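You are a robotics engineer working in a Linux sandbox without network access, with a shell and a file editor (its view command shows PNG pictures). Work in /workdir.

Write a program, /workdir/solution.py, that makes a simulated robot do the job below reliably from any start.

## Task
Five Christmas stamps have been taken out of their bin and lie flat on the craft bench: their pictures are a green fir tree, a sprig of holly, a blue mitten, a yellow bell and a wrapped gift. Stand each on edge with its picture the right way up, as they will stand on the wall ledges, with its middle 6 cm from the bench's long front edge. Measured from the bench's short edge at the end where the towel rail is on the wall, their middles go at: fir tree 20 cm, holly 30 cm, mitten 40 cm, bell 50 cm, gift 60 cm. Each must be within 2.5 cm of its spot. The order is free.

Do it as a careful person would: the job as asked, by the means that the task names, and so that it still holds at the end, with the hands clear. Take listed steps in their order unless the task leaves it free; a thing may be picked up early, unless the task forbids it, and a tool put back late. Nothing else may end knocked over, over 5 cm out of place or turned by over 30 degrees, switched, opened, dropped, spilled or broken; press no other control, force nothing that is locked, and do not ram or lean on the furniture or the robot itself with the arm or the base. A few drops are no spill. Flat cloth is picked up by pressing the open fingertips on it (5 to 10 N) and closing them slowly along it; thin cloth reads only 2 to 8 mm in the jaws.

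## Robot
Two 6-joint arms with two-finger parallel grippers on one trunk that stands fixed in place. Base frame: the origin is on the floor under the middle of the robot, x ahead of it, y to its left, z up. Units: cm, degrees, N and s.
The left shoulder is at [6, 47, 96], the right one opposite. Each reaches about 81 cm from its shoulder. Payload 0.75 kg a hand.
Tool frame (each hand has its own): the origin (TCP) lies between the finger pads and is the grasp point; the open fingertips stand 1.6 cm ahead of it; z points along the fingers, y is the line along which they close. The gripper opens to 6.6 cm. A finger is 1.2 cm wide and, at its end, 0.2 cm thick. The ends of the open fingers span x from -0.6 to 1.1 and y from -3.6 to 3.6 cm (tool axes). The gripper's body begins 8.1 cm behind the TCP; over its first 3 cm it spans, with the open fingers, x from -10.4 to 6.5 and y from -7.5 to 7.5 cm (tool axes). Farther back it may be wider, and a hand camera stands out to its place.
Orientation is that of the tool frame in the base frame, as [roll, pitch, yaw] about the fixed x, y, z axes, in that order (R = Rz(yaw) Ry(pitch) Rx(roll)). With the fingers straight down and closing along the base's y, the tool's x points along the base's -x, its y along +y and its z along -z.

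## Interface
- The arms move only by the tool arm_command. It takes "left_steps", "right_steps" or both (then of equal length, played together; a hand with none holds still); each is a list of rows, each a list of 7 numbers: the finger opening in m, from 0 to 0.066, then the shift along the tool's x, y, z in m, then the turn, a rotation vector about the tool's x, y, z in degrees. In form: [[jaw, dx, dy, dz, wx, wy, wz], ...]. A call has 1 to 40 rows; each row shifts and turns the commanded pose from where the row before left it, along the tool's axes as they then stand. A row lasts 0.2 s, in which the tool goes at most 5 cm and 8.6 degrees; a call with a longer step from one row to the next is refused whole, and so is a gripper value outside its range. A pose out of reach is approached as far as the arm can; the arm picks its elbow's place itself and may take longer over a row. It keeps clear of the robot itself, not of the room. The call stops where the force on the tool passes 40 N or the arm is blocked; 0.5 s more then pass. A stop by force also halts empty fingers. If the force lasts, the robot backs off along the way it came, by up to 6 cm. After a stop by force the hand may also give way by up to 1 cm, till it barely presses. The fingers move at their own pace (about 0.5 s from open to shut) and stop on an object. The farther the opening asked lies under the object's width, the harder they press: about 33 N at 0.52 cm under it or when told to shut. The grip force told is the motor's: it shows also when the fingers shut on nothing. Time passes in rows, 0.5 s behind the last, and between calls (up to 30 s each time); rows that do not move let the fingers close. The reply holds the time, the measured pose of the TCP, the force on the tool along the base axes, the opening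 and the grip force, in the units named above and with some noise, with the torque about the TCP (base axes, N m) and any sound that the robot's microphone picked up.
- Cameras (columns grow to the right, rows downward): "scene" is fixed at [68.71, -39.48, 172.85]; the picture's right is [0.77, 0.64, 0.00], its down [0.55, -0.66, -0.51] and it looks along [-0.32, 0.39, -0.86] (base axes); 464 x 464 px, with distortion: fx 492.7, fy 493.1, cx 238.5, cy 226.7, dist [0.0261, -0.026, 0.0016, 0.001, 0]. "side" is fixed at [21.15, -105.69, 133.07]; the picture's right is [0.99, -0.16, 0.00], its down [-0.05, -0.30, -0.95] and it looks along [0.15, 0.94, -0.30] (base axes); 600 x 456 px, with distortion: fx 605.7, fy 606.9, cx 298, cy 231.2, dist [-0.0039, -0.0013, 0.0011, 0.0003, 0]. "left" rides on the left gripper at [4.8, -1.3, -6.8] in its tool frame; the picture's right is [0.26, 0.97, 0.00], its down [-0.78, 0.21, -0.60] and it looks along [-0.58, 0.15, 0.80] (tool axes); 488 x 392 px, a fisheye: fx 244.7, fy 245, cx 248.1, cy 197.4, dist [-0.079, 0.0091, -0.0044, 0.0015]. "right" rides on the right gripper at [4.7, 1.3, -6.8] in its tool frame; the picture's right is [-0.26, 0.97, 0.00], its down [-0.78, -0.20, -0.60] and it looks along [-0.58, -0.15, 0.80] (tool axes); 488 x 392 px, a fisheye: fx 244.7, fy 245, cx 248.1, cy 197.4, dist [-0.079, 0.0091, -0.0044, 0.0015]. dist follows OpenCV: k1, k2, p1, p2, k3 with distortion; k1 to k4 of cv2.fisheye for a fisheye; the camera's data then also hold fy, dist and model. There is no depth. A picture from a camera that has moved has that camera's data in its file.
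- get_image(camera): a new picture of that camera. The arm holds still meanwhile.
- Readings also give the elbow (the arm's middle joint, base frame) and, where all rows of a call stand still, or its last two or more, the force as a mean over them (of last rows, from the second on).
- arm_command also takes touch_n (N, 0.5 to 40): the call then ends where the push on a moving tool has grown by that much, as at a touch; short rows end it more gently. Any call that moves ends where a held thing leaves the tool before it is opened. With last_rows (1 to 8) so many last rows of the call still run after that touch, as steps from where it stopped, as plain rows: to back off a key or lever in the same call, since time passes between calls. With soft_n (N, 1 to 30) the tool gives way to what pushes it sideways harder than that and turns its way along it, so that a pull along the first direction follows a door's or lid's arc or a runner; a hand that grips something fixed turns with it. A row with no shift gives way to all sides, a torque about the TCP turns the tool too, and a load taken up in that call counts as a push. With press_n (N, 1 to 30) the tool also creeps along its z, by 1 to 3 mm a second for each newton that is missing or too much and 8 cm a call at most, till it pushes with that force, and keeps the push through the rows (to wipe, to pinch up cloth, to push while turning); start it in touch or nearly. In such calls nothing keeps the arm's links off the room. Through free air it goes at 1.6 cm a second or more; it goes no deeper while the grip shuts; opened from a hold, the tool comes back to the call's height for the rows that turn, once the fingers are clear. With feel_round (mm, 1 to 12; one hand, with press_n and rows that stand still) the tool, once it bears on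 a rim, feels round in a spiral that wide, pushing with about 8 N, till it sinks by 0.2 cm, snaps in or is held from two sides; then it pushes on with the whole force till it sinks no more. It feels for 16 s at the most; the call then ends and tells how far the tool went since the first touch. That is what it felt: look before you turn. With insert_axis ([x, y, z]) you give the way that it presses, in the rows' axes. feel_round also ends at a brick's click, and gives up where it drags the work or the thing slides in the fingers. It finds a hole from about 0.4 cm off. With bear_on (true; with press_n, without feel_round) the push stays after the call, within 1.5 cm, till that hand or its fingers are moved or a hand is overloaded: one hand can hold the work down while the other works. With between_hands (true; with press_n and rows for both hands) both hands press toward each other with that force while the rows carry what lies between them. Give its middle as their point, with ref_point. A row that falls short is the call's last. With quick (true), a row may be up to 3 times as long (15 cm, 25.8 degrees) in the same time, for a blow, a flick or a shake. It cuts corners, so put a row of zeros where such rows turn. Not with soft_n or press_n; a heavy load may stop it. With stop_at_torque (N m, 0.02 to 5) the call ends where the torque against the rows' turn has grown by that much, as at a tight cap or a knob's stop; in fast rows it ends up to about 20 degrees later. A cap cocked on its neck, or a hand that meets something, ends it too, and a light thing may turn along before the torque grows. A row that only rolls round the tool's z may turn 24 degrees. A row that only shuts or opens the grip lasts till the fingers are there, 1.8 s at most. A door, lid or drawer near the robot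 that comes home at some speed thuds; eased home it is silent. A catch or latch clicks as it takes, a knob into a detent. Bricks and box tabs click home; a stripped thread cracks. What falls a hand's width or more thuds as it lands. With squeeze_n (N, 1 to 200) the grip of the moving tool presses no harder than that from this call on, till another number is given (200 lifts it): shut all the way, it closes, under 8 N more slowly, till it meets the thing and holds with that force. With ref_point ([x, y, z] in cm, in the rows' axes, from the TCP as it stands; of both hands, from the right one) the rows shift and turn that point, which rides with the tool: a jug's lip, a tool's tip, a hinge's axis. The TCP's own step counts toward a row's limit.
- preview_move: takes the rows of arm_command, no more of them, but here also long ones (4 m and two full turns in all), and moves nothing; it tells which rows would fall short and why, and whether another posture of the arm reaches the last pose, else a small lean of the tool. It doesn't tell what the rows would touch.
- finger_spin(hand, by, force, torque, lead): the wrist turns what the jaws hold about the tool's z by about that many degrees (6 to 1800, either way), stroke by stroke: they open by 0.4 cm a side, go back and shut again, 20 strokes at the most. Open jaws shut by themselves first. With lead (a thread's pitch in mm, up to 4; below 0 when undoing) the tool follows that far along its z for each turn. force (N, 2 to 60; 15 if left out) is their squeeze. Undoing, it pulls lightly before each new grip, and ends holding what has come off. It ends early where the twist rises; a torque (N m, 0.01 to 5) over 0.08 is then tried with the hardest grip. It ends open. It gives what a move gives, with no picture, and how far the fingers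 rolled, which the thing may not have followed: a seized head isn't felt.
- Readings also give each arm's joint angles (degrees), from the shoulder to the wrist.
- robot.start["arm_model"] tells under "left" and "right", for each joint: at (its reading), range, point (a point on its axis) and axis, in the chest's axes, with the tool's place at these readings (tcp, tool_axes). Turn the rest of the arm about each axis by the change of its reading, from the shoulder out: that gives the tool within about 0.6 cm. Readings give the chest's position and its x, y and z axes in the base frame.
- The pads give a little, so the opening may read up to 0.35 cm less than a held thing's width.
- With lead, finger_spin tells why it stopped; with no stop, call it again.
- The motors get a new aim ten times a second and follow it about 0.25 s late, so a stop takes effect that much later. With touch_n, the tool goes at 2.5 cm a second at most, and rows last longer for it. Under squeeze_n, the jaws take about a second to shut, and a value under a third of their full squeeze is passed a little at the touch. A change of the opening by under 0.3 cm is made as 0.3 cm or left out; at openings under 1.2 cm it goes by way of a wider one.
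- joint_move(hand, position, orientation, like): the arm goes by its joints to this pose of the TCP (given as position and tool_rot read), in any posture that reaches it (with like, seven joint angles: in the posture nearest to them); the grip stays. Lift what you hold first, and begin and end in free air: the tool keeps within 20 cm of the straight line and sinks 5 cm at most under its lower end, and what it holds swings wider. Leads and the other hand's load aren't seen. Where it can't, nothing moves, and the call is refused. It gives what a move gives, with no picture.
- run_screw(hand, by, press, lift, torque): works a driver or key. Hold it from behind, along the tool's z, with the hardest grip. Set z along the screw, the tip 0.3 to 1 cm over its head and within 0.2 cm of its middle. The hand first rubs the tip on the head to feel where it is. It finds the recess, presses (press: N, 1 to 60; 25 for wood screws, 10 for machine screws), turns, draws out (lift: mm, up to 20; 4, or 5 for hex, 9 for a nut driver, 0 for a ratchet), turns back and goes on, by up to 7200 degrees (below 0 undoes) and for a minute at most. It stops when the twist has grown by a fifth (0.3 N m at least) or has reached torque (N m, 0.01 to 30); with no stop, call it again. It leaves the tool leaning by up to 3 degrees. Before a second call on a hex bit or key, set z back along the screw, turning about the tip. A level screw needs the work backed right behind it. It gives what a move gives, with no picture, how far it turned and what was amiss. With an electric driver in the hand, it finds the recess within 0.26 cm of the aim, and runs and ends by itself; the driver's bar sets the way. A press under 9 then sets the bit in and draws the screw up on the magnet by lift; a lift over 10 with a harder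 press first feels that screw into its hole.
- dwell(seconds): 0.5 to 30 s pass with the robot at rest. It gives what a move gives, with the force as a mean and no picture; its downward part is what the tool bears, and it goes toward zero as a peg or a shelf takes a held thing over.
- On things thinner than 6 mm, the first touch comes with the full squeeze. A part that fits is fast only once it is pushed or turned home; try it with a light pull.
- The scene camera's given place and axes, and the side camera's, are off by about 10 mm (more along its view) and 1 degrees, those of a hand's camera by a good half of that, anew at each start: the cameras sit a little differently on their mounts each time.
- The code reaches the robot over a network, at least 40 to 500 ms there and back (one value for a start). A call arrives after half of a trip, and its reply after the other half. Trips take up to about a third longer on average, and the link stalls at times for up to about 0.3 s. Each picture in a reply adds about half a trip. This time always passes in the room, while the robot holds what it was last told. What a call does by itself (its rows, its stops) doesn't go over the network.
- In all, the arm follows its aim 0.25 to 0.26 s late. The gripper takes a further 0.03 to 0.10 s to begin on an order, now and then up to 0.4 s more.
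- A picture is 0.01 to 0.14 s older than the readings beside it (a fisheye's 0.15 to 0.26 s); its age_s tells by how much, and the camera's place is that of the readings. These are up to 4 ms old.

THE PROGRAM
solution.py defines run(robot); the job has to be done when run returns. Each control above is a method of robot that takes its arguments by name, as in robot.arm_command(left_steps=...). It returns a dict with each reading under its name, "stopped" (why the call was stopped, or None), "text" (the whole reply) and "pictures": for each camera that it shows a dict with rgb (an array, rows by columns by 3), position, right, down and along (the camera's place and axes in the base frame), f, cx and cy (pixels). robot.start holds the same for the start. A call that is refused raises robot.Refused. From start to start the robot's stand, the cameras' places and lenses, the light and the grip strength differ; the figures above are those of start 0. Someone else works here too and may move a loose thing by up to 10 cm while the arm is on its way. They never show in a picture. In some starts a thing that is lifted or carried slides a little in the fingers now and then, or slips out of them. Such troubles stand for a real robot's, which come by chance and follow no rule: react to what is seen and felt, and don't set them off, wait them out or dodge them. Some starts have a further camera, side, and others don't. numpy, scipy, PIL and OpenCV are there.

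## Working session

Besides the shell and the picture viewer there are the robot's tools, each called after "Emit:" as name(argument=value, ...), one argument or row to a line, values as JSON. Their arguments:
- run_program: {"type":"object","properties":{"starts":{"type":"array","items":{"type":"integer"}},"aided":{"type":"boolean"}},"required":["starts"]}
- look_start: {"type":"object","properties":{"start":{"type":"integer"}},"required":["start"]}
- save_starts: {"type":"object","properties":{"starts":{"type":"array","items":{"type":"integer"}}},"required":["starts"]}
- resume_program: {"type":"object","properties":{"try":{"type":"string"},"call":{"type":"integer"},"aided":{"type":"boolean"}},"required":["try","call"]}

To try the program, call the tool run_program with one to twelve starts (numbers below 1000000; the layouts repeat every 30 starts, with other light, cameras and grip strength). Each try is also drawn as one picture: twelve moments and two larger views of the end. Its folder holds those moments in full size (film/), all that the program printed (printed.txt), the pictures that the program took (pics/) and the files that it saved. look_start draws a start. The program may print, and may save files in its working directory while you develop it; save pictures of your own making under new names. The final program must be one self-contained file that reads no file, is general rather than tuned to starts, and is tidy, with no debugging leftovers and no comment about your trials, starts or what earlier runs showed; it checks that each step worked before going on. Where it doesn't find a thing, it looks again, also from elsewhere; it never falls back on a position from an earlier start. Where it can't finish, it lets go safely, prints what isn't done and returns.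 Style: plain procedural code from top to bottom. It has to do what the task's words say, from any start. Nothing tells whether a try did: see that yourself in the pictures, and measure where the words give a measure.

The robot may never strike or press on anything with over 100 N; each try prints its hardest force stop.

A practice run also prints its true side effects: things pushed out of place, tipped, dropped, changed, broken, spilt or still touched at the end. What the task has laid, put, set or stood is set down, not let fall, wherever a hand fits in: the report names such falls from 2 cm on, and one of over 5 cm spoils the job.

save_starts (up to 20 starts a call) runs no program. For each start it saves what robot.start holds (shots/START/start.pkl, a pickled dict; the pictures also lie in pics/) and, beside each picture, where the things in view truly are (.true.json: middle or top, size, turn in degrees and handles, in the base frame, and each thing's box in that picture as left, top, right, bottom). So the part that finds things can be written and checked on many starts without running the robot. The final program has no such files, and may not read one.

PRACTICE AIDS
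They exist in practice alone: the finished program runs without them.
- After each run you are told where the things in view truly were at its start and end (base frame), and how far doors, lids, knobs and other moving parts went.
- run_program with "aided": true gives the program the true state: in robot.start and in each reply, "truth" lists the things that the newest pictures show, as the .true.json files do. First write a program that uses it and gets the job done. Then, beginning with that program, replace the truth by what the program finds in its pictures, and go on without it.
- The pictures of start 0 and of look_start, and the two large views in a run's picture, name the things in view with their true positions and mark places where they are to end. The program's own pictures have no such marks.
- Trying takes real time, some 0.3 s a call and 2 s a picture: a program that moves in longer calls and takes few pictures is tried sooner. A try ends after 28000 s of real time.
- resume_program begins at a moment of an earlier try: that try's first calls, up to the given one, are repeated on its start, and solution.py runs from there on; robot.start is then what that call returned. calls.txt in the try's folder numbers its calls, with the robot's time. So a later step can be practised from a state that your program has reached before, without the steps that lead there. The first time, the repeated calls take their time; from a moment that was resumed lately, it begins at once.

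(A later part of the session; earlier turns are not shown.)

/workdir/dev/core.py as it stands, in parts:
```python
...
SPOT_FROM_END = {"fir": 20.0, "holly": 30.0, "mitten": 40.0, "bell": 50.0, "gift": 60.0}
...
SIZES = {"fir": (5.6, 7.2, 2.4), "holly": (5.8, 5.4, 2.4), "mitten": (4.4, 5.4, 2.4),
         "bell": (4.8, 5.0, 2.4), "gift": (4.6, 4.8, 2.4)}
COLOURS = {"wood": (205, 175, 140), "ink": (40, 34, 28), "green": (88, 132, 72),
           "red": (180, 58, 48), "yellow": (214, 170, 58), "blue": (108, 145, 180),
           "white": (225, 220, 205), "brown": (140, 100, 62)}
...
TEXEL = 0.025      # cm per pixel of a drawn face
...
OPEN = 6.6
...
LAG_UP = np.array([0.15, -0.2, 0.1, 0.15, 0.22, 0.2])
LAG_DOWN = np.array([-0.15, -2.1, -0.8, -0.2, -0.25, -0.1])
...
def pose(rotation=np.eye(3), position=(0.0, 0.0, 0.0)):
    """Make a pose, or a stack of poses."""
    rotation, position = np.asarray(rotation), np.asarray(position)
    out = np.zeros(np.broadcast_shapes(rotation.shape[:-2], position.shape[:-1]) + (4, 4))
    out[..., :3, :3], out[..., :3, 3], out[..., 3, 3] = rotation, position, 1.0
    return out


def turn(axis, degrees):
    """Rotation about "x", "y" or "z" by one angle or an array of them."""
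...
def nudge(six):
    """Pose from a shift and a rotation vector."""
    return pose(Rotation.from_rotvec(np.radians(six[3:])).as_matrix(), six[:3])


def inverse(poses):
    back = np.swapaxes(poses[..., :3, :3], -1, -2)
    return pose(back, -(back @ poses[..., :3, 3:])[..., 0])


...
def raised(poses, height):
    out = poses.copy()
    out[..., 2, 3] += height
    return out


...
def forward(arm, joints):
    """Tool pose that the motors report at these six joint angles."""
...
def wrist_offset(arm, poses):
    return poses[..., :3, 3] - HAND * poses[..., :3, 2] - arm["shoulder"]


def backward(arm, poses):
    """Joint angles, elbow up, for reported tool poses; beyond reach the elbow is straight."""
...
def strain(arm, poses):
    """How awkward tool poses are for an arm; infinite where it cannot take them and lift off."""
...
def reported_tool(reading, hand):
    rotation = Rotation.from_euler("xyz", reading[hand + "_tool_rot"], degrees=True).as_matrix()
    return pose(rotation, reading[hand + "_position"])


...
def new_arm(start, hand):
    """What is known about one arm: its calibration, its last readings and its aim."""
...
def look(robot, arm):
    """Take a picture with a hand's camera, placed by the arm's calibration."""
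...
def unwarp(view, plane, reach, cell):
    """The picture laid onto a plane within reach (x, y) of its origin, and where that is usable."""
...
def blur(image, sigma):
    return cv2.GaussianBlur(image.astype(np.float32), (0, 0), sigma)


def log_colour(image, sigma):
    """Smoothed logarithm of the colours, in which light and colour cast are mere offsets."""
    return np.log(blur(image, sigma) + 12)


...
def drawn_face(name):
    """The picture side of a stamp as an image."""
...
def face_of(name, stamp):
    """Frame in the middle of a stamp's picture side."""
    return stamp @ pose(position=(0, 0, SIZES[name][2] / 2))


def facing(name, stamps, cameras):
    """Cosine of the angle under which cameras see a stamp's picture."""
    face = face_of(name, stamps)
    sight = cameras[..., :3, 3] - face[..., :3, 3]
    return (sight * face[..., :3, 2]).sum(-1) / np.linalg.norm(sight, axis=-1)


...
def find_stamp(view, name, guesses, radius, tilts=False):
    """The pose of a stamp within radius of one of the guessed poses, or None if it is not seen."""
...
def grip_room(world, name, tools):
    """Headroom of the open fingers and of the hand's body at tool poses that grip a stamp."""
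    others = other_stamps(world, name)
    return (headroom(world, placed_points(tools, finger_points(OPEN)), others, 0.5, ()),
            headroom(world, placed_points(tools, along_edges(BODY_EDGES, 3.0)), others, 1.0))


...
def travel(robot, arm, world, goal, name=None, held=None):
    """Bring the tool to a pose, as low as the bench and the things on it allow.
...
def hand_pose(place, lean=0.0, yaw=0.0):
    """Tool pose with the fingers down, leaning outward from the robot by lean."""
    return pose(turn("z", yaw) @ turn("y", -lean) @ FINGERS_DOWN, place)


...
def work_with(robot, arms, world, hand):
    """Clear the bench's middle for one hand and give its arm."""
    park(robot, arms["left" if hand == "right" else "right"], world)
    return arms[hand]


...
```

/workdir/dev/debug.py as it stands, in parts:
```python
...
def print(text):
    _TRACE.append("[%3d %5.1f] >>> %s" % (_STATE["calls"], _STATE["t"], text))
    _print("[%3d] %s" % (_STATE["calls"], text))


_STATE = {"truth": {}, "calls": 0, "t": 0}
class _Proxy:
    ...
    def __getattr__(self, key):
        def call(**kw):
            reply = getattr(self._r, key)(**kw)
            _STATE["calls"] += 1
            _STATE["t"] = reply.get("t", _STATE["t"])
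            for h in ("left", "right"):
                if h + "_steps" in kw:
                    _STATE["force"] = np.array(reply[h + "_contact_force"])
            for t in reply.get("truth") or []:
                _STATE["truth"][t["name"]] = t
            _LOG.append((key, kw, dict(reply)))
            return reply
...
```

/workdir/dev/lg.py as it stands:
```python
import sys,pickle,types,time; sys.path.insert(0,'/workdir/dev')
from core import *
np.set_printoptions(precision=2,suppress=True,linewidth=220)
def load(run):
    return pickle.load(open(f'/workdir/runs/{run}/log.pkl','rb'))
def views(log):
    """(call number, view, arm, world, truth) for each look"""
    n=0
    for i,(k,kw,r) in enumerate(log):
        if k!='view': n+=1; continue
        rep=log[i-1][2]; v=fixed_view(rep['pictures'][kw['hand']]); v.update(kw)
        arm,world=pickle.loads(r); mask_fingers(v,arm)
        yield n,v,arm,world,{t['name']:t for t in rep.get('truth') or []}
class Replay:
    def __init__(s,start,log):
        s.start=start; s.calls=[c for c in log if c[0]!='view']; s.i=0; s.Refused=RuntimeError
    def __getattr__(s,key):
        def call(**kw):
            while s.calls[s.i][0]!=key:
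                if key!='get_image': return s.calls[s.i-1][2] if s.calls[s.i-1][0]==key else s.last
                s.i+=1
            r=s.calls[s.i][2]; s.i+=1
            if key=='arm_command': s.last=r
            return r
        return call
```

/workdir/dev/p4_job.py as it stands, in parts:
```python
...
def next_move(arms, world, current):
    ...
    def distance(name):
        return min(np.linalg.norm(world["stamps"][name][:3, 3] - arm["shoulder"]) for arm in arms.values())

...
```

```bash
cd /workdir && grep -B8 -A3 "failed" runs/006_start0/trace.txt runs/006_start5/trace.txt -h | cut -c1-200; for s in 1 3 4 6; do echo == $s; grep "plan\|look_for\|False\|UNSEEN\|survey" runs/006_start$s/trace.txt | cut -c1-170; done
```

```text
[111 274.0] slide off [-0.13  0.13 -0.98] F [ 1.2 -0.8 -9.4] (0.0s)
[112 274.0] held_pose [-0.    0.03 -0.07  0.09 -0.3  -0.21] w 5.70 (0.6s)
[114 279.8] held_pose [ 0.19  0.01  0.47 -0.51 -0.61 -0.3 ] w 5.67 (0.5s)
[115 282.5] slide off [0.15 0.01 0.37] F [ 2.3 -3.1 16. ] (0.0s)
[118 287.4] carry holly rests off [ 0.06  0.11  0.    0.   -0.    0.61] (1.3s)
[118 287.4] plan holly left from [ 7.63 -7.99  1.2 ] up[0. 0. 1.] lean 40.0 yaw 31.0 to [  6.  -30.    2.7] up[0. 1. 0.] lean -50.0 yaw 0.0 close[-1.  0.  0.] (0.0s)
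[121 295.8] slide off [ 0.17  0.08 -0.07] F [ 3.5 -0.4  5.4] (0.0s)
[123 298.2] slide off [-0.17  0.15 -0.6 ] F [12.3 -1.1 10.5] (0.0s)
[123 298.2] >>> The grip on the holly stamp failed.
[124 301.2] slide off [-0.12  0.01 -0.94] F [-2.5  1.  -8.2] (0.0s)
[124 301.2] pick False width 6.60 (0.6s)
[124 301.2] plan holly left from [ 7.54 -7.96  1.2 ] up[0. 0. 1.] lean 40.0 yaw 31.0 to [  6.  -30.    2.7] up[0. 1. 0.] lean -50.0 yaw 0.0 close[-1.  0.  0.] (0.0s)
--
[ 53 145.1] slide off [ 0.02 -0.11  0.52] F [-0.7  0.7 11.6] (0.0s)
[ 56 149.8] carry fir rests off [ 0.    0.   -0.19  0.    2.71 -0.  ] (3.8s)
[ 56 149.8] plan bell right from [ 19.3  -43.79   1.2 ] up[ 0. -0.  1.] lean -10.0 yaw -0.0 to [  7.5 -48.    1.2] up[0. 0. 1.] lean -10.0 yaw 0.0 close[-1.  0.  0.] (0.4s)
[ 61 171.2] slide off [0.24 0.23 0.11] F [3.4 3.3 7.1] (0.0s)
[ 63 173.0] slide off [-0.14 -0.23 -0.69] F [17.7 18.4  0.7] (0.0s)
[ 65 174.8] slide off [-0.13 -0.29 -0.54] F [-0.7 -1.7 -9.1] (0.0s)
[ 67 176.6] slide off [0.02 0.05 0.07] F [-2.4 -1.2 -8.7] (0.0s)
[ 69 179.2] slide off [0.09 0.15 0.64] F [2.5 3.1 6.5] (0.0s)
[ 69 179.2] >>> The grip on the bell stamp failed.
[ 70 181.8] slide off [ 0.06 -0.15 -0.57] F [-0.7 -1.6 -9.1] (0.0s)
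[ 70 181.8] pick False width 6.60 (2.5s)
[ 70 181.8] plan bell right from [ 19.37 -44.2    1.2 ] up[ 0. -0.  1.] lean -10.0 yaw 0.0 to [  7.5 -48.    1.2] up[0. 0. 1.] lean -10.0 yaw 0.0 close[-1.  0.  0.] (0.4s)
== 1
[ 27  84.8] survey True bench [20.3  37.29 86.11] yaw 0.02
[ 27  84.8] plan fir left from [ 19.44 -32.86   1.2 ] up[0. 0. 1.] lean -15.0 yaw -0.0 to [  7.5 -23.    1.2] up[0. 0. 1.] lean -15.0 yaw -30.0 close[-1.  0.  0.] (0.2s)
[ 43 116.9] plan fir left from [  7.34 -23.07   1.2 ] up[0. 0. 1.] lean 40.0 yaw -30.0 to [  6.  -20.    3.6] up[0. 1. 0.] lean -50.0 yaw -0.0 close[-1.  0.  0.] (0.0s)
[ 62 156.6] plan bell right from [ 19.32 -43.84   1.2 ] up[0. 0. 1.] lean -10.0 yaw -0.0 to [  7.5 -53.    1.2] up[0. 0. 1.] lean -10.0 yaw 30.0 close[-1.  0.  0.] (0.4s)
[ 82 199.1] plan bell right from [  7.46 -53.05   1.2 ] up[-0.  0.  1.] lean 40.0 yaw 30.0 to [  6.  -50.    2.5] up[0. 1. 0.] lean -50.0 yaw -0.0 close[-1.  0.  0.] (0.0
[ 99 234.9] plan holly left from [ 19.62 -21.74   1.2 ] up[-0.  0.  1.] lean 25.0 yaw -0.0 to [  6.  -30.    2.7] up[0. 1. 0.] lean -65.0 yaw -0.0 close[-1.  0.  0.] (0.0
[116 278.2] plan mitten right from [ 19.59 -54.85   1.2 ] up[0. 0. 1.] lean 25.0 yaw -1.0 to [  6.  -40.    2.7] up[0. 1. 0.] lean -65.0 yaw -0.0 close[-1.  0.  0.] (0.0s
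[136 326.6] plan gift right from [ 19.26 -65.92   1.2 ] up[-0.  0.  1.] lean 25.0 yaw -0.0 to [  6.  -60.    2.4] up[0. 1. 0.] lean -65.0 yaw -0.0 close[-1.  0.  0.] (0.0
== 3
[ 26  81.6] survey True bench [28.19 28.11 86.09] yaw -5.21
[ 26  81.6] plan holly left from [ 19.8  -21.93   1.2 ] up[-0. -0.  1.] lean -25.0 yaw -1.0 to [ 7.5 -8.   1.2] up[0. 0. 1.] lean -25.0 yaw -0.0 close[-1.  0.  0.] (0.4s)
[ 40 109.8] plan holly left from [ 7.67 -8.17  1.2 ] up[0. 0. 1.] lean 40.0 yaw 0.0 to [  6.  -30.    2.7] up[0. 1. 0.] lean -50.0 yaw -0.0 close[-1.  0.  0.] (0.0s)
[ 54 141.9] plan fir right from [ 19.4 -32.9   1.2] up[ 0. -0.  1.] lean -35.0 yaw -0.0 to [  7.5 -18.    1.2] up[0. 0. 1.] lean -35.0 yaw 30.0 close[-1.  0.  0.] (0.2s)
[ 71 179.2] plan fir left from [  7.36 -17.98   1.2 ] up[0. 0. 1.] lean 40.0 yaw 31.0 to [  6.  -20.    3.6] up[0. 1. 0.] lean -50.0 yaw -0.0 close[-1.  0.  0.] (0.0s)
[ 76 199.4] look_for fir True [36.95 17.39 87.29] up[-0. -0.  1.] (0.7s)
[ 76 199.4] pick False width 6.60 (0.9s)
[ 76 199.4] plan fir left from [ 9.69 -9.88  1.2 ] up[-0. -0.  1.] lean 30.0 yaw 29.0 to [  6.  -20.    3.6] up[0. 1. 0.] lean -60.0 yaw -0.0 close[-1.  0.  0.] (0.0s)
[ 91 233.7] plan bell right from [ 19.4  -44.07   1.2 ] up[-0. -0.  1.] lean 25.0 yaw -0.0 to [  6.  -50.    2.5] up[0. 1. 0.] lean -65.0 yaw -0.0 close[-1.  0.  0.] (0.0
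[110 284.4] plan mitten right from [ 19.6  -55.02   1.2 ] up[-0. -0.  1.] lean 25.0 yaw 0.0 to [  6.  -40.    2.7] up[0. 1. 0.] lean -65.0 yaw -0.0 close[-1.  0.  0.] (0.
[126 323.7] plan gift right from [ 19.38 -65.86   1.2 ] up[-0.  0.  1.] lean 25.0 yaw -0.0 to [  6.  -60.    2.4] up[0. 1. 0.] lean -65.0 yaw -0.0 close[-1.  0.  0.] (0.0
== 4
[ 27  89.0] survey True bench [20.59 46.   85.85] yaw 4.71
[ 27  89.0] plan bell left from [ 19.5  -43.88   1.2 ] up[0. 0. 1.] lean -20.0 yaw 1.0 to [  7.5 -33.    1.2] up[0. 0. 1.] lean -20.0 yaw -30.0 close[-1.  0.  0.] (0.4s)
[ 41 122.3] plan bell left from [  7.51 -33.06   1.2 ] up[-0.  0.  1.] lean 35.0 yaw -30.0 to [  6.  -50.    2.5] up[0. 1. 0.] lean -55.0 yaw -0.0 close[-1.  0.  0.] (0.0
[ 57 159.7] plan mitten right from [ 19.57 -54.57   1.2 ] up[0. 0. 1.] lean -15.0 yaw -1.0 to [  7.5 -63.    1.2] up[0. 0. 1.] lean -15.0 yaw 30.0 close[-1.  0.  0.] (0.4
[ 81 211.1] plan mitten right from [  7.59 -62.87   1.2 ] up[-0.  0.  1.] lean 35.0 yaw 30.0 to [  6.  -40.    2.7] up[0. 1. 0.] lean -55.0 yaw -0.0 close[-1.  0.  0.] (0
[ 95 246.6] plan gift right from [ 19.42 -65.94   1.2 ] up[0. 0. 1.] lean 25.0 yaw -0.0 to [  6.  -60.    2.4] up[0. 1. 0.] lean -65.0 yaw -0.0 close[-1.  0.  0.] (0.0s)
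[112 287.5] plan fir left from [ 19.45 -32.59   1.2 ] up[-0.  0.  1.] lean 25.0 yaw 0.0 to [  6.  -20.    3.6] up[0. 1. 0.] lean -65.0 yaw -0.0 close[-1.  0.  0.] (0.0s)
[133 345.1] plan holly left from [ 19.63 -21.86   1.2 ] up[0. 0. 1.] lean 25.0 yaw 0.0 to [  6.  -30.    2.7] up[0. 1. 0.] lean -65.0 yaw -0.0 close[-1.  0.  0.] (0.0s)
== 6
[ 27  87.6] survey True bench [25.8  30.61 86.31] yaw -1.07
[ 27  87.6] plan fir right from [ 19.55 -32.84   1.2 ] up[ 0. -0.  1.] lean -30.0 yaw -0.0 to [  7.5 -23.    1.2] up[0. 0. 1.] lean -30.0 yaw 30.0 close[-1.  0.  0.] (0.2
[ 46 127.9] plan fir left from [  7.31 -23.07   1.2 ] up[-0.  0.  1.] lean 40.0 yaw 30.0 to [  6.  -20.    3.6] up[0. 1. 0.] lean -50.0 yaw 0.0 close[-1.  0.  0.] (0.0s)
[ 64 172.1] plan holly left from [ 19.74 -21.82   1.2 ] up[ 0. -0.  1.] lean -15.0 yaw 0.0 to [ 7.5 -8.   1.2] up[0. 0. 1.] lean -15.0 yaw -30.0 close[-1.  0.  0.] (0.4s)
[ 80 203.9] plan holly left from [ 7.44 -8.09  1.2 ] up[-0. -0.  1.] lean 40.0 yaw -30.0 to [  6.  -30.    2.7] up[0. 1. 0.] lean -50.0 yaw 0.0 close[-1.  0.  0.] (0.0s)
[ 97 239.9] plan bell right from [ 19.49 -43.98   1.2 ] up[-0. -0.  1.] lean 0.0 yaw -0.0 to [  7.5 -48.    1.2] up[0. 0. 1.] lean -0.0 yaw 0.0 close[-1.  0.  0.] (0.4s)
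[113 277.3] plan bell right from [  7.42 -47.86   1.2 ] up[ 0. -0.  1.] lean 40.0 yaw -0.0 to [  6.  -50.    2.5] up[0. 1. 0.] lean -50.0 yaw 0.0 close[-1.  0.  0.] (0.0s
[131 312.6] plan mitten right from [ 19.71 -54.88   1.2 ] up[ 0. -0.  1.] lean 25.0 yaw -1.0 to [  6.  -40.    2.7] up[0. 1. 0.] lean -65.0 yaw 0.0 close[-1.  0.  0.] (0.
[146 347.4] plan gift right from [ 19.67 -66.05   1.2 ] up[-0. -0.  1.] lean 25.0 yaw 43.0 to [  6.  -60.    2.4] up[0. 1. 0.] lean -65.0 yaw 0.0 close[-1.  0.  0.] (0.0s
[151 365.4] look_for gift True [ 44.08 -35.72  87.51] up[-0.  0.  1.] (0.7s)
[151 365.4] pick False width 6.60 (0.8s)
[151 365.4] plan gift right from [ 19.52 -65.98   1.2 ] up[-0.  0.  1.] lean 25.0 yaw -0.0 to [  6.  -60.    2.4] up[0. 1. 0.] lean -65.0 yaw 0.0 close[-1.  0.  0.] (0.0s
```

```bash
cd /workdir && tail -3 runs/006_start1/calls.txt | cut -c1-150; python - <<'EOF'
import sys; sys.path.insert(0,'/workdir/dev')
from lg import *
st,log=load('006_start1')
print(st['arm_model']['left']['range'] if 'range' in st['arm_model']['left'] else st['arm_model']['left'])
arms={}
for k,kw,r in log:
    if k=='view': a,w=pickle.loads(r); arms[a['hand']]=a
pickle.dump((arms,w),open('/workdir/dev/state.pkl','wb'))
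EOF
cat > dev/x_back.py <<'EOF'


def _run(robot):
    arms, world = _pickle.load(open("/workdir/dev/state.pkl", "rb"))
    _STATE["world"] = world
    for hand, arm in arms.items():
        arm["joints"] = backward(arm, reported_tool(robot.start, hand))
        arm["aim"] = arm["joints"] + (LAG_UP + LAG_DOWN) / 2
        arm["jaw"] = arm["width"] = OPEN
    for name, hand, yaw in (("fir", "left", -150), ("holly", "left", -150), ("mitten", "left", -160), ("bell", "right", 150), ("gift", "right", 150)):
        arm = work_with(robot, arms, world, hand)
        best = None
        stamp = world["stamps"][name]
        for lean in (-10, 0, 10, 20):
            for yaw in list(range(-180, 180, 10)):
                for d in (5, 7, 9):
                    T = world["bench"] @ hand_pose((6 + d, -SPOT_FROM_END[name], 4.0), lean, yaw)
                    if np.isfinite(strain(arm, T)) and min(grip_room(world, None, T)) > 0.8:
                        f = -facing(name, stamp, T @ arm["mount"])
                        c = inverse(T @ arm["mount"]) @ stamp
                        if c[2, 3] / np.linalg.norm(c[:3, 3]) > 0.85 and (best is None or f > best[0]):
                            best = (f, T, lean, yaw, d)
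        print("%s %s" % (name, best and (best[0], best[2:])))
        if best:
            travel(robot, arm, world, raised(best[1], 8))
            travel(robot, arm, world, best[1])
            look(robot, arm)
            travel(robot, arm, world, raised(best[1], 4))
            look(robot, arm)
            travel(robot, arm, world, raised(best[1], 10))
    robot.get_image(camera="scene")
EOF
cat dev/core.py dev/debug.py dev/x_back.py > solution.py
```

```text
152 364.8 s get_image
153 373.7 s arm_command
154 376.9 s arm_command
[[-175.0, 175.0], [-104.0, 70.0], [0.0, 0.0], [2.0, 178.0], [-175.0, 175.0], [-105.0, 126.0], [-175.0, 175.0]]
```

Emit:
resume_program(
  try="006_start1",
  call=154,
  aided=true,
)

```text
start 1: the program ran to its end; ended at 462 s after 34 calls; force stops 0; side effects: none; picture: runs/007_start1/film.png
truly, at the start (base frame, cm): fir stamp middle [40.1, 4.3, 87.2], turned -91.0 degrees; holly stamp middle [40.3, 15.3, 87.2], turned -91.0 degrees; mitten stamp middle [40.0, -17.7, 87.2], turned -91.0 degrees; bell stamp middle [39.9, -6.7, 87.2], turned -91.0 degrees; gift stamp middle [39.6, -28.7, 87.2], turned -91.0 degrees; stamp brush middle [50.8, -20.8, 87.7], turned -83.0 degrees; leaf stamp middle [50.6, -36.8, 87.2], turned -81.0 degrees; small card middle [53.5, 0.7, 86.1], turned -3.0 degrees; button stamp middle [64.8, -24.4, 87.6], turned 7.0 degrees; thanks stamp middle [66.3, -15.9, 87.6], turned 2.0 degrees; daisy stamp middle [61.6, -37.9, 87.2], turned -86.0 degrees; crumpled paper middle [49.8, 30.1, 87.8], turned -91.0 degrees; greeting stamp middle [51.5, -50.8, 87.2], turned -95.0 degrees; bin lid middle [73.8, -20.5, 93.2], turned -1.0 degrees; embossing plate middle [60.8, 20.1, 90.3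], turned to -1.0 degrees (shut -1.0, open 98.0); small card middle [67.0, -1.4, 86.1], turned -88.0 degrees
truly, at the end (base frame, cm): fir stamp middle [27.0, 16.9, 89.6], turned -88.0 degrees; holly stamp middle [26.7, 7.0, 88.7], turned -89.0 degrees; mitten stamp middle [26.7, -2.9, 88.7], turned -90.0 degrees; bell stamp middle [26.5, -12.5, 88.5], turned -90.0 degrees; gift stamp middle [26.2, -22.4, 88.4], turned -89.0 degrees; stamp brush middle [50.8, -20.8, 87.7], turned -83.0 degrees; leaf stamp middle [50.6, -36.8, 87.2], turned -81.0 degrees; button stamp middle [64.8, -24.4, 87.6], turned 7.0 degrees; small card middle [53.5, 0.7, 86.1], turned -3.0 degrees; daisy stamp middle [61.6, -37.9, 87.2], turned -86.0 degrees; thanks stamp middle [66.3, -15.9, 87.6], turned 2.0 degrees; crumpled paper middle [49.8, 30.1, 87.8], turned -91.0 degrees; bin lid middle [73.8, -20.5, 93.2], turned -1.0 degrees; stamp bin middle [73.8, -20.5, 89.7], turned -1.0 degrees; small card middle [67.0, -1.4, 86.1], turned -88.0 degrees; joy stamp middle [73.7, -39.4, 87.6], turned -92.0 degrees
truly, parts that move: embossing plate turns from -1 (shut) to 98 (open) degrees: -1 at the start, -1 to -1 on the way, -1 at the end; top paper cabinet drawer slides from 0 (shut) to 605 (open) mm: 0 at the start, 0 to 0 on the way, 0 at the end; press bed slides from 0 (shut) to 200 (open) mm: 0 at the start, 0 to 0 on the way, 0 at the end; press crank turns from 0 (shut) to 1440 (open) degrees: 0 at the start, 0 to 0 on the way, 0 at the end; press roller turns from 0 (shut) to 360 (open) degrees: 0 at the start, 0 to 0 on the way, 0 at the end
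[  0] fir (np.float64(0.9498712589482281), (20, -180, 9))
[  7] holly (np.float64(0.9367132055946586), (20, 170, 9))
[ 13] mitten (np.float64(0.8383749359994238), (20, -130, 9))
[ 20] bell (np.float64(0.9433107892713902), (20, -170, 9))
[ 27] gift (np.float64(0.941082595831224), (20, -170, 9))
```

```bash
cd /workdir && cat > /tmp/b.py <<'EOF'
import sys; sys.path.insert(0,'/workdir/dev')
from lg import *
st,log=load('007_start1')
names=[n for n in SIZES for _ in (0,1)]
tiles=[];raw=[]
for name,(n,v,arm,world,tr) in zip(names,views(log)):
        T=world['stamps'][name]@pose(turn('y',180))
        img,us,g=unwarp(v,face_of(name,T),(4.2,4.2),0.025)
        h=np.array(SIZES[name][:2])/2
        img=img.copy(); c=(np.array(img.shape[1::-1])-1)/2
        cv2.rectangle(img,tuple((c-h/0.025).astype(int)),tuple((c+h/0.025).astype(int)),(0,255,255),1)
        tiles.append(img); raw.append(v['rgb'])
M=np.vstack([np.hstack(tiles[::2]),np.hstack(tiles[1::2])])
cv2.imwrite('view/back.png',M[...,::-1])
cv2.imwrite('view/back_raw.png',np.vstack([np.hstack(raw[:3]),np.hstack(raw[5:8])])[...,::-1])
EOF
python /tmp/b.py
```

```text
(no output)
```

View /workdir/view/back.png

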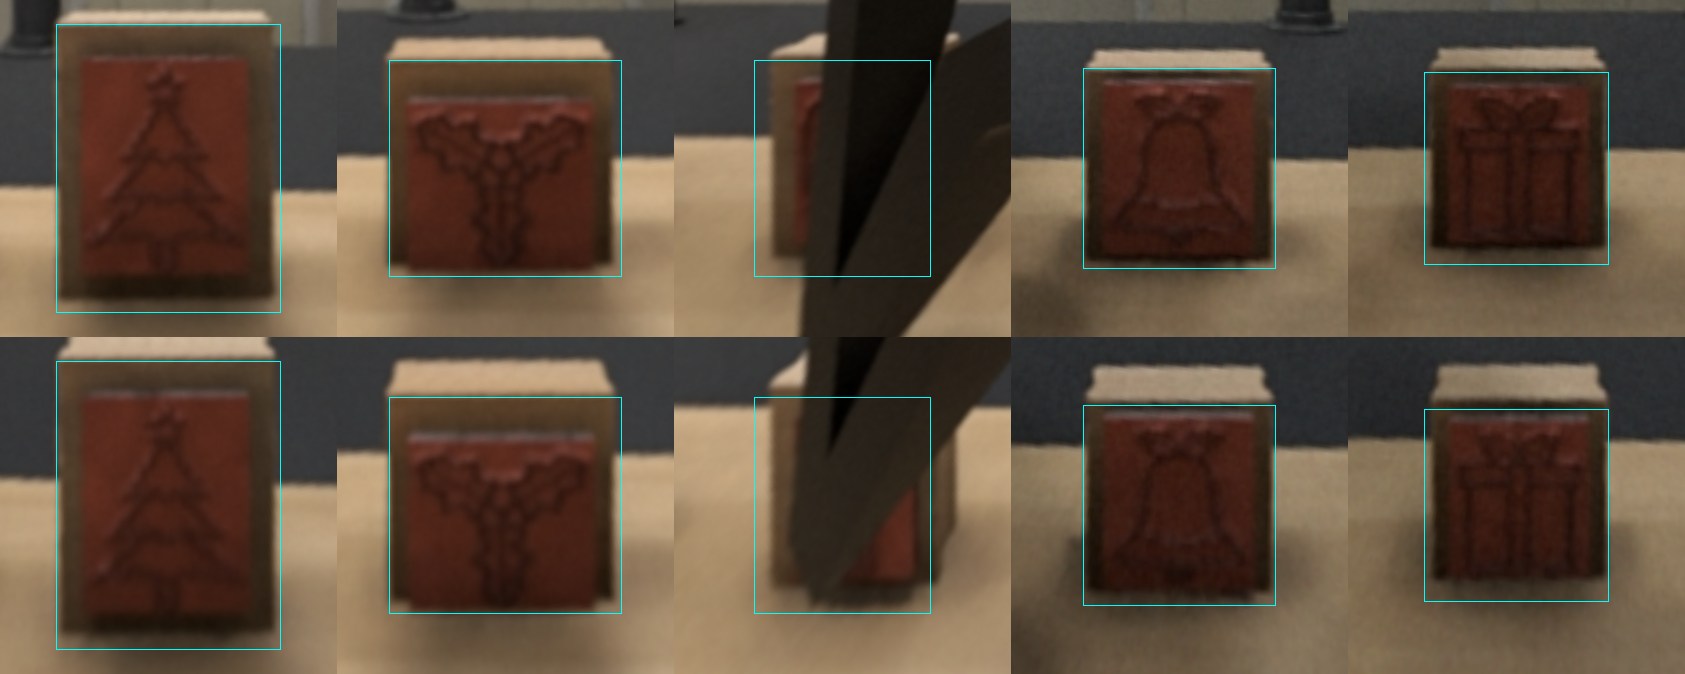

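```bash
cd /workdir && cat > dev/lagfit.py <<'EOF'
import sys; sys.path.insert(0,'/workdir/dev')
from lg import *
import matplotlib; matplotlib.use('Agg'); import matplotlib.pyplot as plt
EOF
python -c "import matplotlib" 2>&1; cat > dev/lagfit.py <<'EOF'
import sys; sys.path.insert(0,'/workdir/dev')
from lg import *
out=[]
for run in sys.argv[1:]:
    st,log=load(run)
    for h in('left','right'):
        arm=new_arm(st,h); C=reported_tool(st,h); qprev=arm['joints']; rows=[]
        for k,kw,r in log:
            if k!='arm_command' or h+'_steps' not in kw: continue
            path=[backward(arm,C)]
            for row in kw[h+'_steps']:
                C=C@nudge(np.r_[np.array(row[1:4])*100,row[4:]]); path.append(backward(arm,C))
            q=backward(arm,reported_tool(r,h)); path=np.array(path)
            # direction: play operator on the aim
            d=np.zeros(6)
            for j in range(6):
                band=[.4,2.4,1.2,.5,.7,.5][j]; x=path[:,j]
                i=len(x)-1
                while i>0 and abs(x[i]-x[-1])<band: i-=1
                if abs(x[i]-x[-1])>=band:
                    seg=x[i:]
                    if x[-1]>x[i] and x[-1]>=seg.max()-0.02: d[j]=1
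                    if x[-1]<x[i] and x[-1]<=seg.min()+0.02: d[j]=-1
            T=forward(arm,q); w=wrist_offset(arm,T); tip=T[:3,3]-arm['shoulder']
            if np.any(kw[h+'_steps'][-1][1:]): continue
            rows.append((path[-1]-q,d,q,np.hypot(*w[:2]),np.hypot(*tip[:2]),r[h+'_contact_force'],tip[2]))
        L=np.array([r[0] for r in rows]);D=np.array([r[1] for r in rows]);R=np.array([r[3] for r in rows])
        s=run+' '+h[0]
        for j in range(6):
            for sg in(1,-1):
                m=D[:,j]==sg
                s+=' %s%5.2f~%.2f'%('|' if sg>0 else '',np.median(L[m,j]),np.subtract(*np.percentile(L[m,j],(84,16)))/2) if m.sum()>2 else ' nan'
        print(s); out.append((run,h,rows))
pickle.dump(out,open('/tmp/lag.pkl','wb'))
EOF
python dev/lagfit.py 005_start2 006_start{0,1,3,4,5,6}; python - <<'EOF'
import pickle,numpy as np
np.set_printoptions(precision=2,suppress=True,linewidth=200)
for run,h,rows in pickle.load(open('/tmp/lag.pkl','rb')):
    if run=='006_start5' and h=='right':
        for r in rows[:34]: print(r[0][1:3],r[1][1:3],r[2][1:3],'%.0f %.0f'%r[3:5],r[5])
EOF
```

```text
Traceback (most recent call last):
  File "<string>", line 1, in <module>
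    import matplotlib
ModuleNotFoundError: No module named 'matplotlib'
005_start2 l | 0.05~0.36 -0.16~0.08 | 0.55~0.23 -1.33~0.44 | 0.50~0.34 -0.24~0.30 | 0.02~0.33  0.11~0.26 | 0.21~0.27 -0.32~0.24 |-0.20~0.31 -0.14~0.21
005_start2 r | 0.06~0.11 -0.12~0.27 | 0.60~0.20 -1.35~0.58 | 0.51~0.16 -0.40~0.22 | 0.33~0.42  0.18~0.20 | 0.12~0.14 -0.43~0.31 | 0.24~0.28 -0.25~0.27
006_start0 l | 0.25~0.33  0.01~0.22 |-0.06~0.33 -2.08~0.84 | 0.11~0.39 -0.79~0.34 |-0.88~0.30 -1.06~0.25 | 0.28~0.29 -0.48~0.29 | 0.52~0.27  0.25~0.28
006_start0 r | 0.14~0.11 -0.03~0.53 | 0.47~0.33 -1.55~0.57 | 0.42~0.17 -0.17~0.42 |-0.29~0.15 -0.43~0.37 | 0.07~0.28 -0.41~0.23 | 0.46~0.31 -0.05~0.26
006_start1 l |-0.06~0.63 -0.16~0.16 | 0.84~0.24 -1.17~0.44 | 0.20~0.12 -0.55~0.22 | 0.22~0.28  0.12~0.30 | 0.02~0.22 -0.20~0.26 | 0.03~0.47 -0.17~0.21
006_start1 r | 0.13~0.18  0.95~0.57 | 0.69~0.40 -1.10~0.44 | 0.33~0.17 -0.54~0.28 | 0.26~0.36  0.18~0.29 | 0.18~0.26 -0.52~0.25 | 0.01~0.28 -0.16~0.43
006_start3 l | 0.32~0.21  0.01~0.17 |-0.01~0.27 -2.23~0.68 | 0.07~0.19 -0.60~0.27 |-0.81~0.30 -0.99~0.27 | 0.24~0.29 -0.27~0.26 | 0.58~0.17  0.13~0.23
006_start3 r | 0.10~0.08 -0.27~0.16 | 0.44~0.48 -1.32~0.72 | 0.54~0.23 -0.52~0.50 | 0.34~0.36  0.32~0.14 |-0.06~0.30 -0.45~0.26 | 0.04~0.34 -0.29~0.20
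006_start4 l | 0.00~0.40 -0.16~0.18 | 0.80~0.37 -1.40~0.56 | 0.25~0.28 -0.69~0.27 |-0.18~0.19 -0.21~0.32 | 0.19~0.25 -0.33~0.25 | 0.03~0.37 -0.12~0.39
006_start4 r | 0.02~0.09 -0.17~0.45 | 0.68~0.18 -1.19~0.46 | 0.40~0.15 -0.81~0.44 | 0.06~0.26 -0.03~0.21 | 0.54~0.34 -0.41~0.24 | 0.16~0.24 -0.00~0.30
006_start5 l | 0.01~0.73 -0.05~0.13 | 0.84~0.24 -1.08~0.54 | 0.52~0.36 -0.08~0.26 |-0.02~0.25 -0.02~0.36 |-0.10~0.24 -0.51~0.29 | 0.13~0.38 -0.24~0.32
006_start5 r | 0.05~0.10 -0.12~0.22 | 0.53~0.29 -1.32~0.55 | 0.54~0.22 -0.19~0.39 | 0.27~0.44 -0.02~0.29 |-0.09~0.21 -0.45~0.16 | 0.23~0.33 -0.13~0.24
006_start6 l | 0.04~0.92 -0.15~0.10 | 0.98~0.23 -1.01~0.54 | 0.12~0.21 -0.78~0.23 | 0.06~0.18  0.26~0.46 | 0.14~0.18 -0.27~0.28 |-0.12~0.66 -0.12~0.23
006_start6 r | 0.12~0.08 -0.05~0.17 | 0.44~0.39 -1.15~0.72 | 0.56~0.16 -0.25~0.30 |-0.01~0.31 -0.10~0.35 |-0.16~0.22 -0.68~0.20 | 0.32~0.35 -0.09~0.21
[-0.96  0.49] [-1.  1.] [-14.15 103.15] 28 28 [12.1, 8.7, 4.5]
[0.82 0.42] [1. 1.] [-10.5  108.99] 30 24 [1.4, 2.3, 4.5]
[ 0.9  -0.78] [ 1. -1.] [ -7.33 107.37] 32 35 [-8.9, -10.0, -5.3]
[ 0.43 -0.29] [ 1. -1.] [ 9.77 89.04] 41 42 [-6.1, -15.9, -6.2]
[-1.33  0.22] [-1.  1.] [  3.39 110.49] 35 39 [2.4, 15.0, -1.3]
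[-0.63  0.23] [-1.  1.] [-25.19 139.58] 20 26 [1.0, 13.5, 0.7]
[-0.44 -0.86] [0. 0.] [-27.13 107.5 ] 21 22 [1.1, 1.8, -9.3]
[0.21 0.19] [ 1. -1.] [32.77 64.87] 51 53 [-14.5, -16.9, -3.4]
[0.23 1.08] [0. 1.] [33.57 68.82] 51 53 [3.4, 3.3, 7.1]
[-1.69  0.36] [0. 0.] [33.56 70.35] 51 53 [17.7, 18.4, 0.7]
[-1.93 -0.4 ] [0. 0.] [33.45 70.18] 51 53 [-0.7, -1.7, -9.1]
[-1.98 -0.19] [0. 0.] [33.19 69.49] 51 53 [-2.4, -1.2, -8.7]
[0.48 0.75] [1. 1.] [34.1 71.7] 51 53 [2.5, 3.1, 6.5]
[-2.03 -0.19] [-1. -1.] [32.58 66.88] 51 53 [-0.7, -1.6, -9.1]
[-1.82 -0.4 ] [0. 0.] [31.75 66.67] 51 53 [0.2, 0.0, -7.7]
[0.57 0.57] [1. 1.] [32.57 69.44] 51 53 [2.2, 3.8, 6.6]
[0.49 0.46] [0. 0.] [33.28 69.77] 51 53 [-3.0, -3.4, 2.4]
[0.61 0.48] [0. 1.] [34.59 72.32] 51 53 [4.5, 3.0, 5.6]
[0.53 0.55] [0. 0.] [34.67 72.25] 51 53 [9.0, 9.4, 10.0]
[-2.06 -0.25] [-1. -1.] [34.49 70.81] 51 53 [-1.4, -0.5, -9.9]
[-1.32  0.49] [-1.  1.] [ 13.91 102.36] 40 42 [11.5, 14.7, -1.4]
[0.3  0.32] [0. 0.] [ 13.93 102.97] 40 42 [4.9, 4.8, 4.1]
[0.9  0.51] [0. 1.] [ 15.46 104.1 ] 40 42 [2.3, 3.9, 10.4]
[0.55 0.54] [0. 0.] [ 15.81 104.07] 40 42 [-1.2, -0.7, 3.8]
[-1.27 -0.68] [-1. -1.] [ 9.6  99.37] 39 42 [-0.2, -0.9, -9.2]
[ 0.5  -0.04] [ 1. -1.] [34.9  67.89] 51 44 [-18.5, -13.1, -2.1]
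[0.54 0.68] [0. 1.] [36.56 70.4 ] 51 44 [3.5, 3.5, 6.1]
[0.3  1.07] [0. 0.] [36.81 70.76] 51 43 [3.6, 1.1, 5.3]
[0.71 0.49] [0. 1.] [38.4 73.5] 51 43 [4.0, 3.6, 5.5]
[0.65 0.45] [0. 0.] [38.46 73.54] 51 43 [1.5, 0.3, 5.2]
[-2.13  0.22] [-1.  0.] [38.2  72.57] 51 43 [-2.3, -2.0, -9.1]
[-1.05  0.58] [-1.  1.] [  7.39 127.81] 31 38 [2.5, 12.0, -5.8]
[0.57 0.3 ] [0. 0.] [  7.49 128.22] 31 38 [-2.3, -1.4, 2.1]
[0.95 0.6 ] [1. 0.] [ 10.83 128.68] 31 38 [-1.9, 1.7, 10.2]
```

```bash
cd /workdir && cat > dev/avg2.py <<'EOF'
from lg import *
import re
acc={n:[] for n in SIZES}
for run in ['005_start2']+['006_start%d'%s for s in (0,1,3,4,5,6)]:
    st,log=load(run)
    import os
    f=f'/workdir/runs/{run}/trace.txt'
    txt=open(f if os.path.exists(f) else f'/workdir/runs/{run}/printed.txt').read()
    want={};name=None;prev=None
    for l in txt.splitlines():
        m=re.match(r'\[ *(\d+) +[\d.]+\] (\w+) (\S+)',l)
        if not m: continue
        if m[2]=='plan': name=m[3]
        if m[2]=='held_pose' and prev!='held_pose' and 'UNSEEN' not in l: want[int(m[1])]=name
        prev=m[2]
    for n,v,arm,world,tr in views(log):
        if n in want:
            name=want[n]
            T=find_stamp(v,name,[raised(world['stamps'][name],1.0)],2.5,True)
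            if T is None or facing(name,T,v['pose'])<0.8: continue
            img,us,g=unwarp(v,face_of(name,T),np.array(SIZES[name][:2])/2+0.5001,0.0125)
            acc[name].append((img,us))
pickle.dump(acc,open('/tmp/acc.pkl','wb'))
print({n:len(a) for n,a in acc.items()})
tiles=[]
for n,a in acc.items():
    G=np.mean([np.hypot(*np.gradient(log_colour(i,2).mean(-1))) for i,u in a],0)
    A=np.mean([i for i,u in a],0)
    h=np.array(SIZES[n][:2])/2/0.0125; c=(np.array(G.shape[::-1])-1)/2
    res=[]
    for ax,sg in((0,-1),(0,1),(1,-1),(1,1)):
        for t in(-0.6,0.6):
            if ax==0: prof=G[int(c[1]+t*h[1])-30:int(c[1]+t*h[1])+30].mean(0)
            else: prof=G[:,int(c[0]+t*h[0])-30:int(c[0]+t*h[0])+30].mean(1)
            k=int(round(c[ax]+sg*h[ax])); j=k-16+np.argmax(prof[k-16:k+17]); res.append((j-c[ax]-sg*h[ax])*sg*0.125)
    print(n,'edge outward mm: left(t,b) right(t,b) top(l,r) bottom(l,r)',np.array(res))
    t=np.zeros((660,560,3)); t[:A.shape[0],:A.shape[1]]=A; tiles.append(t[:,:A.shape[1]])
cv2.imwrite('/workdir/view/avg2.png',cv2.resize(np.hstack(tiles),None,fx=.75,fy=.75,interpolation=cv2.INTER_AREA)[...,::-1])
EOF
cd dev && python avg2.py
```

```text
{'fir': 8, 'holly': 8, 'mitten': 7, 'bell': 8, 'gift': 7}
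fir edge outward mm: left(t,b) right(t,b) top(l,r) bottom(l,r) [ 1.13  0.5   0.38 -0.25  1.25  0.5  -0.12 -1.  ]
holly edge outward mm: left(t,b) right(t,b) top(l,r) bottom(l,r) [ 0.   -0.25  0.13 -0.25  0.12  0.12 -0.12 -0.12]
mitten edge outward mm: left(t,b) right(t,b) top(l,r) bottom(l,r) [-0.   -0.38  0.12  0.12  0.12  0.12  0.   -0.25]
bell edge outward mm: left(t,b) right(t,b) top(l,r) bottom(l,r) [ 0.   -0.12  0.   -0.25  0.38  0.25 -0.62 -0.5 ]
gift edge outward mm: left(t,b) right(t,b) top(l,r) bottom(l,r) [-0.12 -0.12 -0.25 -0.12  0.13 -0.25 -0.12 -0.12][ WARN:0@20.993] global loadsave.cpp:1063 imwrite_ Unsupported depth image for selected encoder is fallbacked to CV_8U.
```

View /workdir/view/avg2.png

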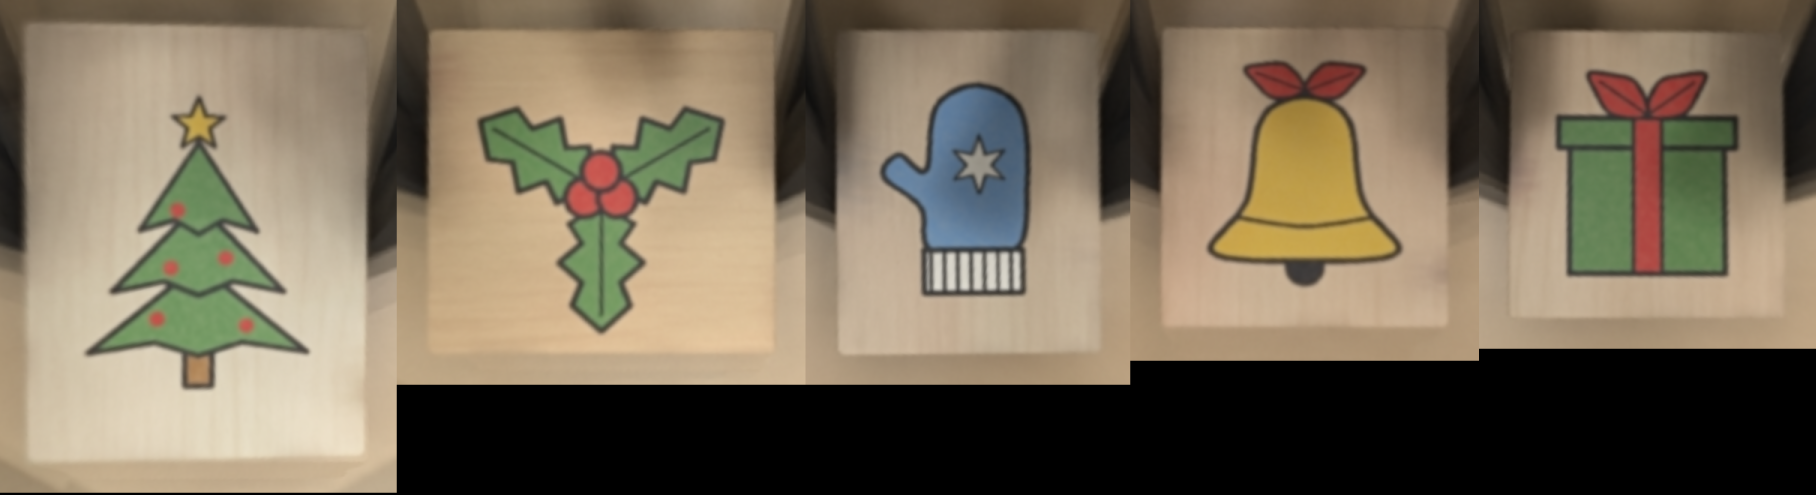

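```bash
cd /workdir && cat > dev/refit.py <<'EOF'
from lg import *
import core
acc=pickle.load(open('/tmp/acc.pkl','rb'))
rect={}
for n,a in acc.items():
    G=np.mean([np.hypot(*np.gradient(log_colour(i,2).mean(-1))) for i,u in a],0)
    A=np.exp(np.mean([log_colour(i,0.3) for i,u in a],0))-12
    h=np.array(SIZES[n][:2])/2/0.0125; c=(np.array(G.shape[::-1])-1)/2
    L={}
    for ax,sg in((0,-1),(0,1),(1,-1),(1,1)):
        P=[]
        for t in np.linspace(-.85,.85,18):
            m=int(c[1-ax]+t*h[1-ax])
            prof=G[m-10:m+10].mean(0) if ax==0 else G[:,m-10:m+10].mean(1)
            k=int(round(c[ax]+sg*h[ax])); j=k-16+np.argmax(prof[k-16:k+17]); P.append((j,m) if ax==0 else (m,j))
        vx,vy,x0,y0=cv2.fitLine(np.float32(P),cv2.DIST_L1,0,.01,.01).ravel(); L[ax,sg]=np.cross([x0,y0,1],[x0+vx*100,y0+vy*100,1])
    src=[];dst=[]; W,H=(round(s/TEXEL) for s in SIZES[n][:2])
    for sx in(-1,1):
        for sy in(-1,1):
            p=np.cross(L[0,sx],L[1,sy]); src.append(p[:2]/p[2]); dst.append((W-.5+sx*W,H-.5+sy*H))
    R=cv2.warpPerspective(A,cv2.getPerspectiveTransform(np.float32(src),np.float32(dst)),(2*W,2*H))
    rect[n]=cv2.resize(R,(W,H),interpolation=cv2.INTER_AREA)
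pickle.dump(rect,open('/tmp/rect.pkl','wb'))
t=[]
for n,R in rect.items():
    d=drawn_face(n).astype(np.float32); g=np.median(R.reshape(-1,3),0)/np.array(COLOURS['wood'])
    col=np.zeros((580,R.shape[1]+4,3)); col[:R.shape[0],:-4]=R/g; col[290:290+R.shape[0],:-4]=blur(d,1.3); t.append(col)
cv2.imwrite('/workdir/view/avg2.png',cv2.resize(np.clip(np.hstack(t),0,255).astype(np.uint8),None,fx=1.7,fy=1.7,interpolation=cv2.INTER_CUBIC)[...,::-1])
EOF
cd dev && python refit.py
```

```text
(no output)
```

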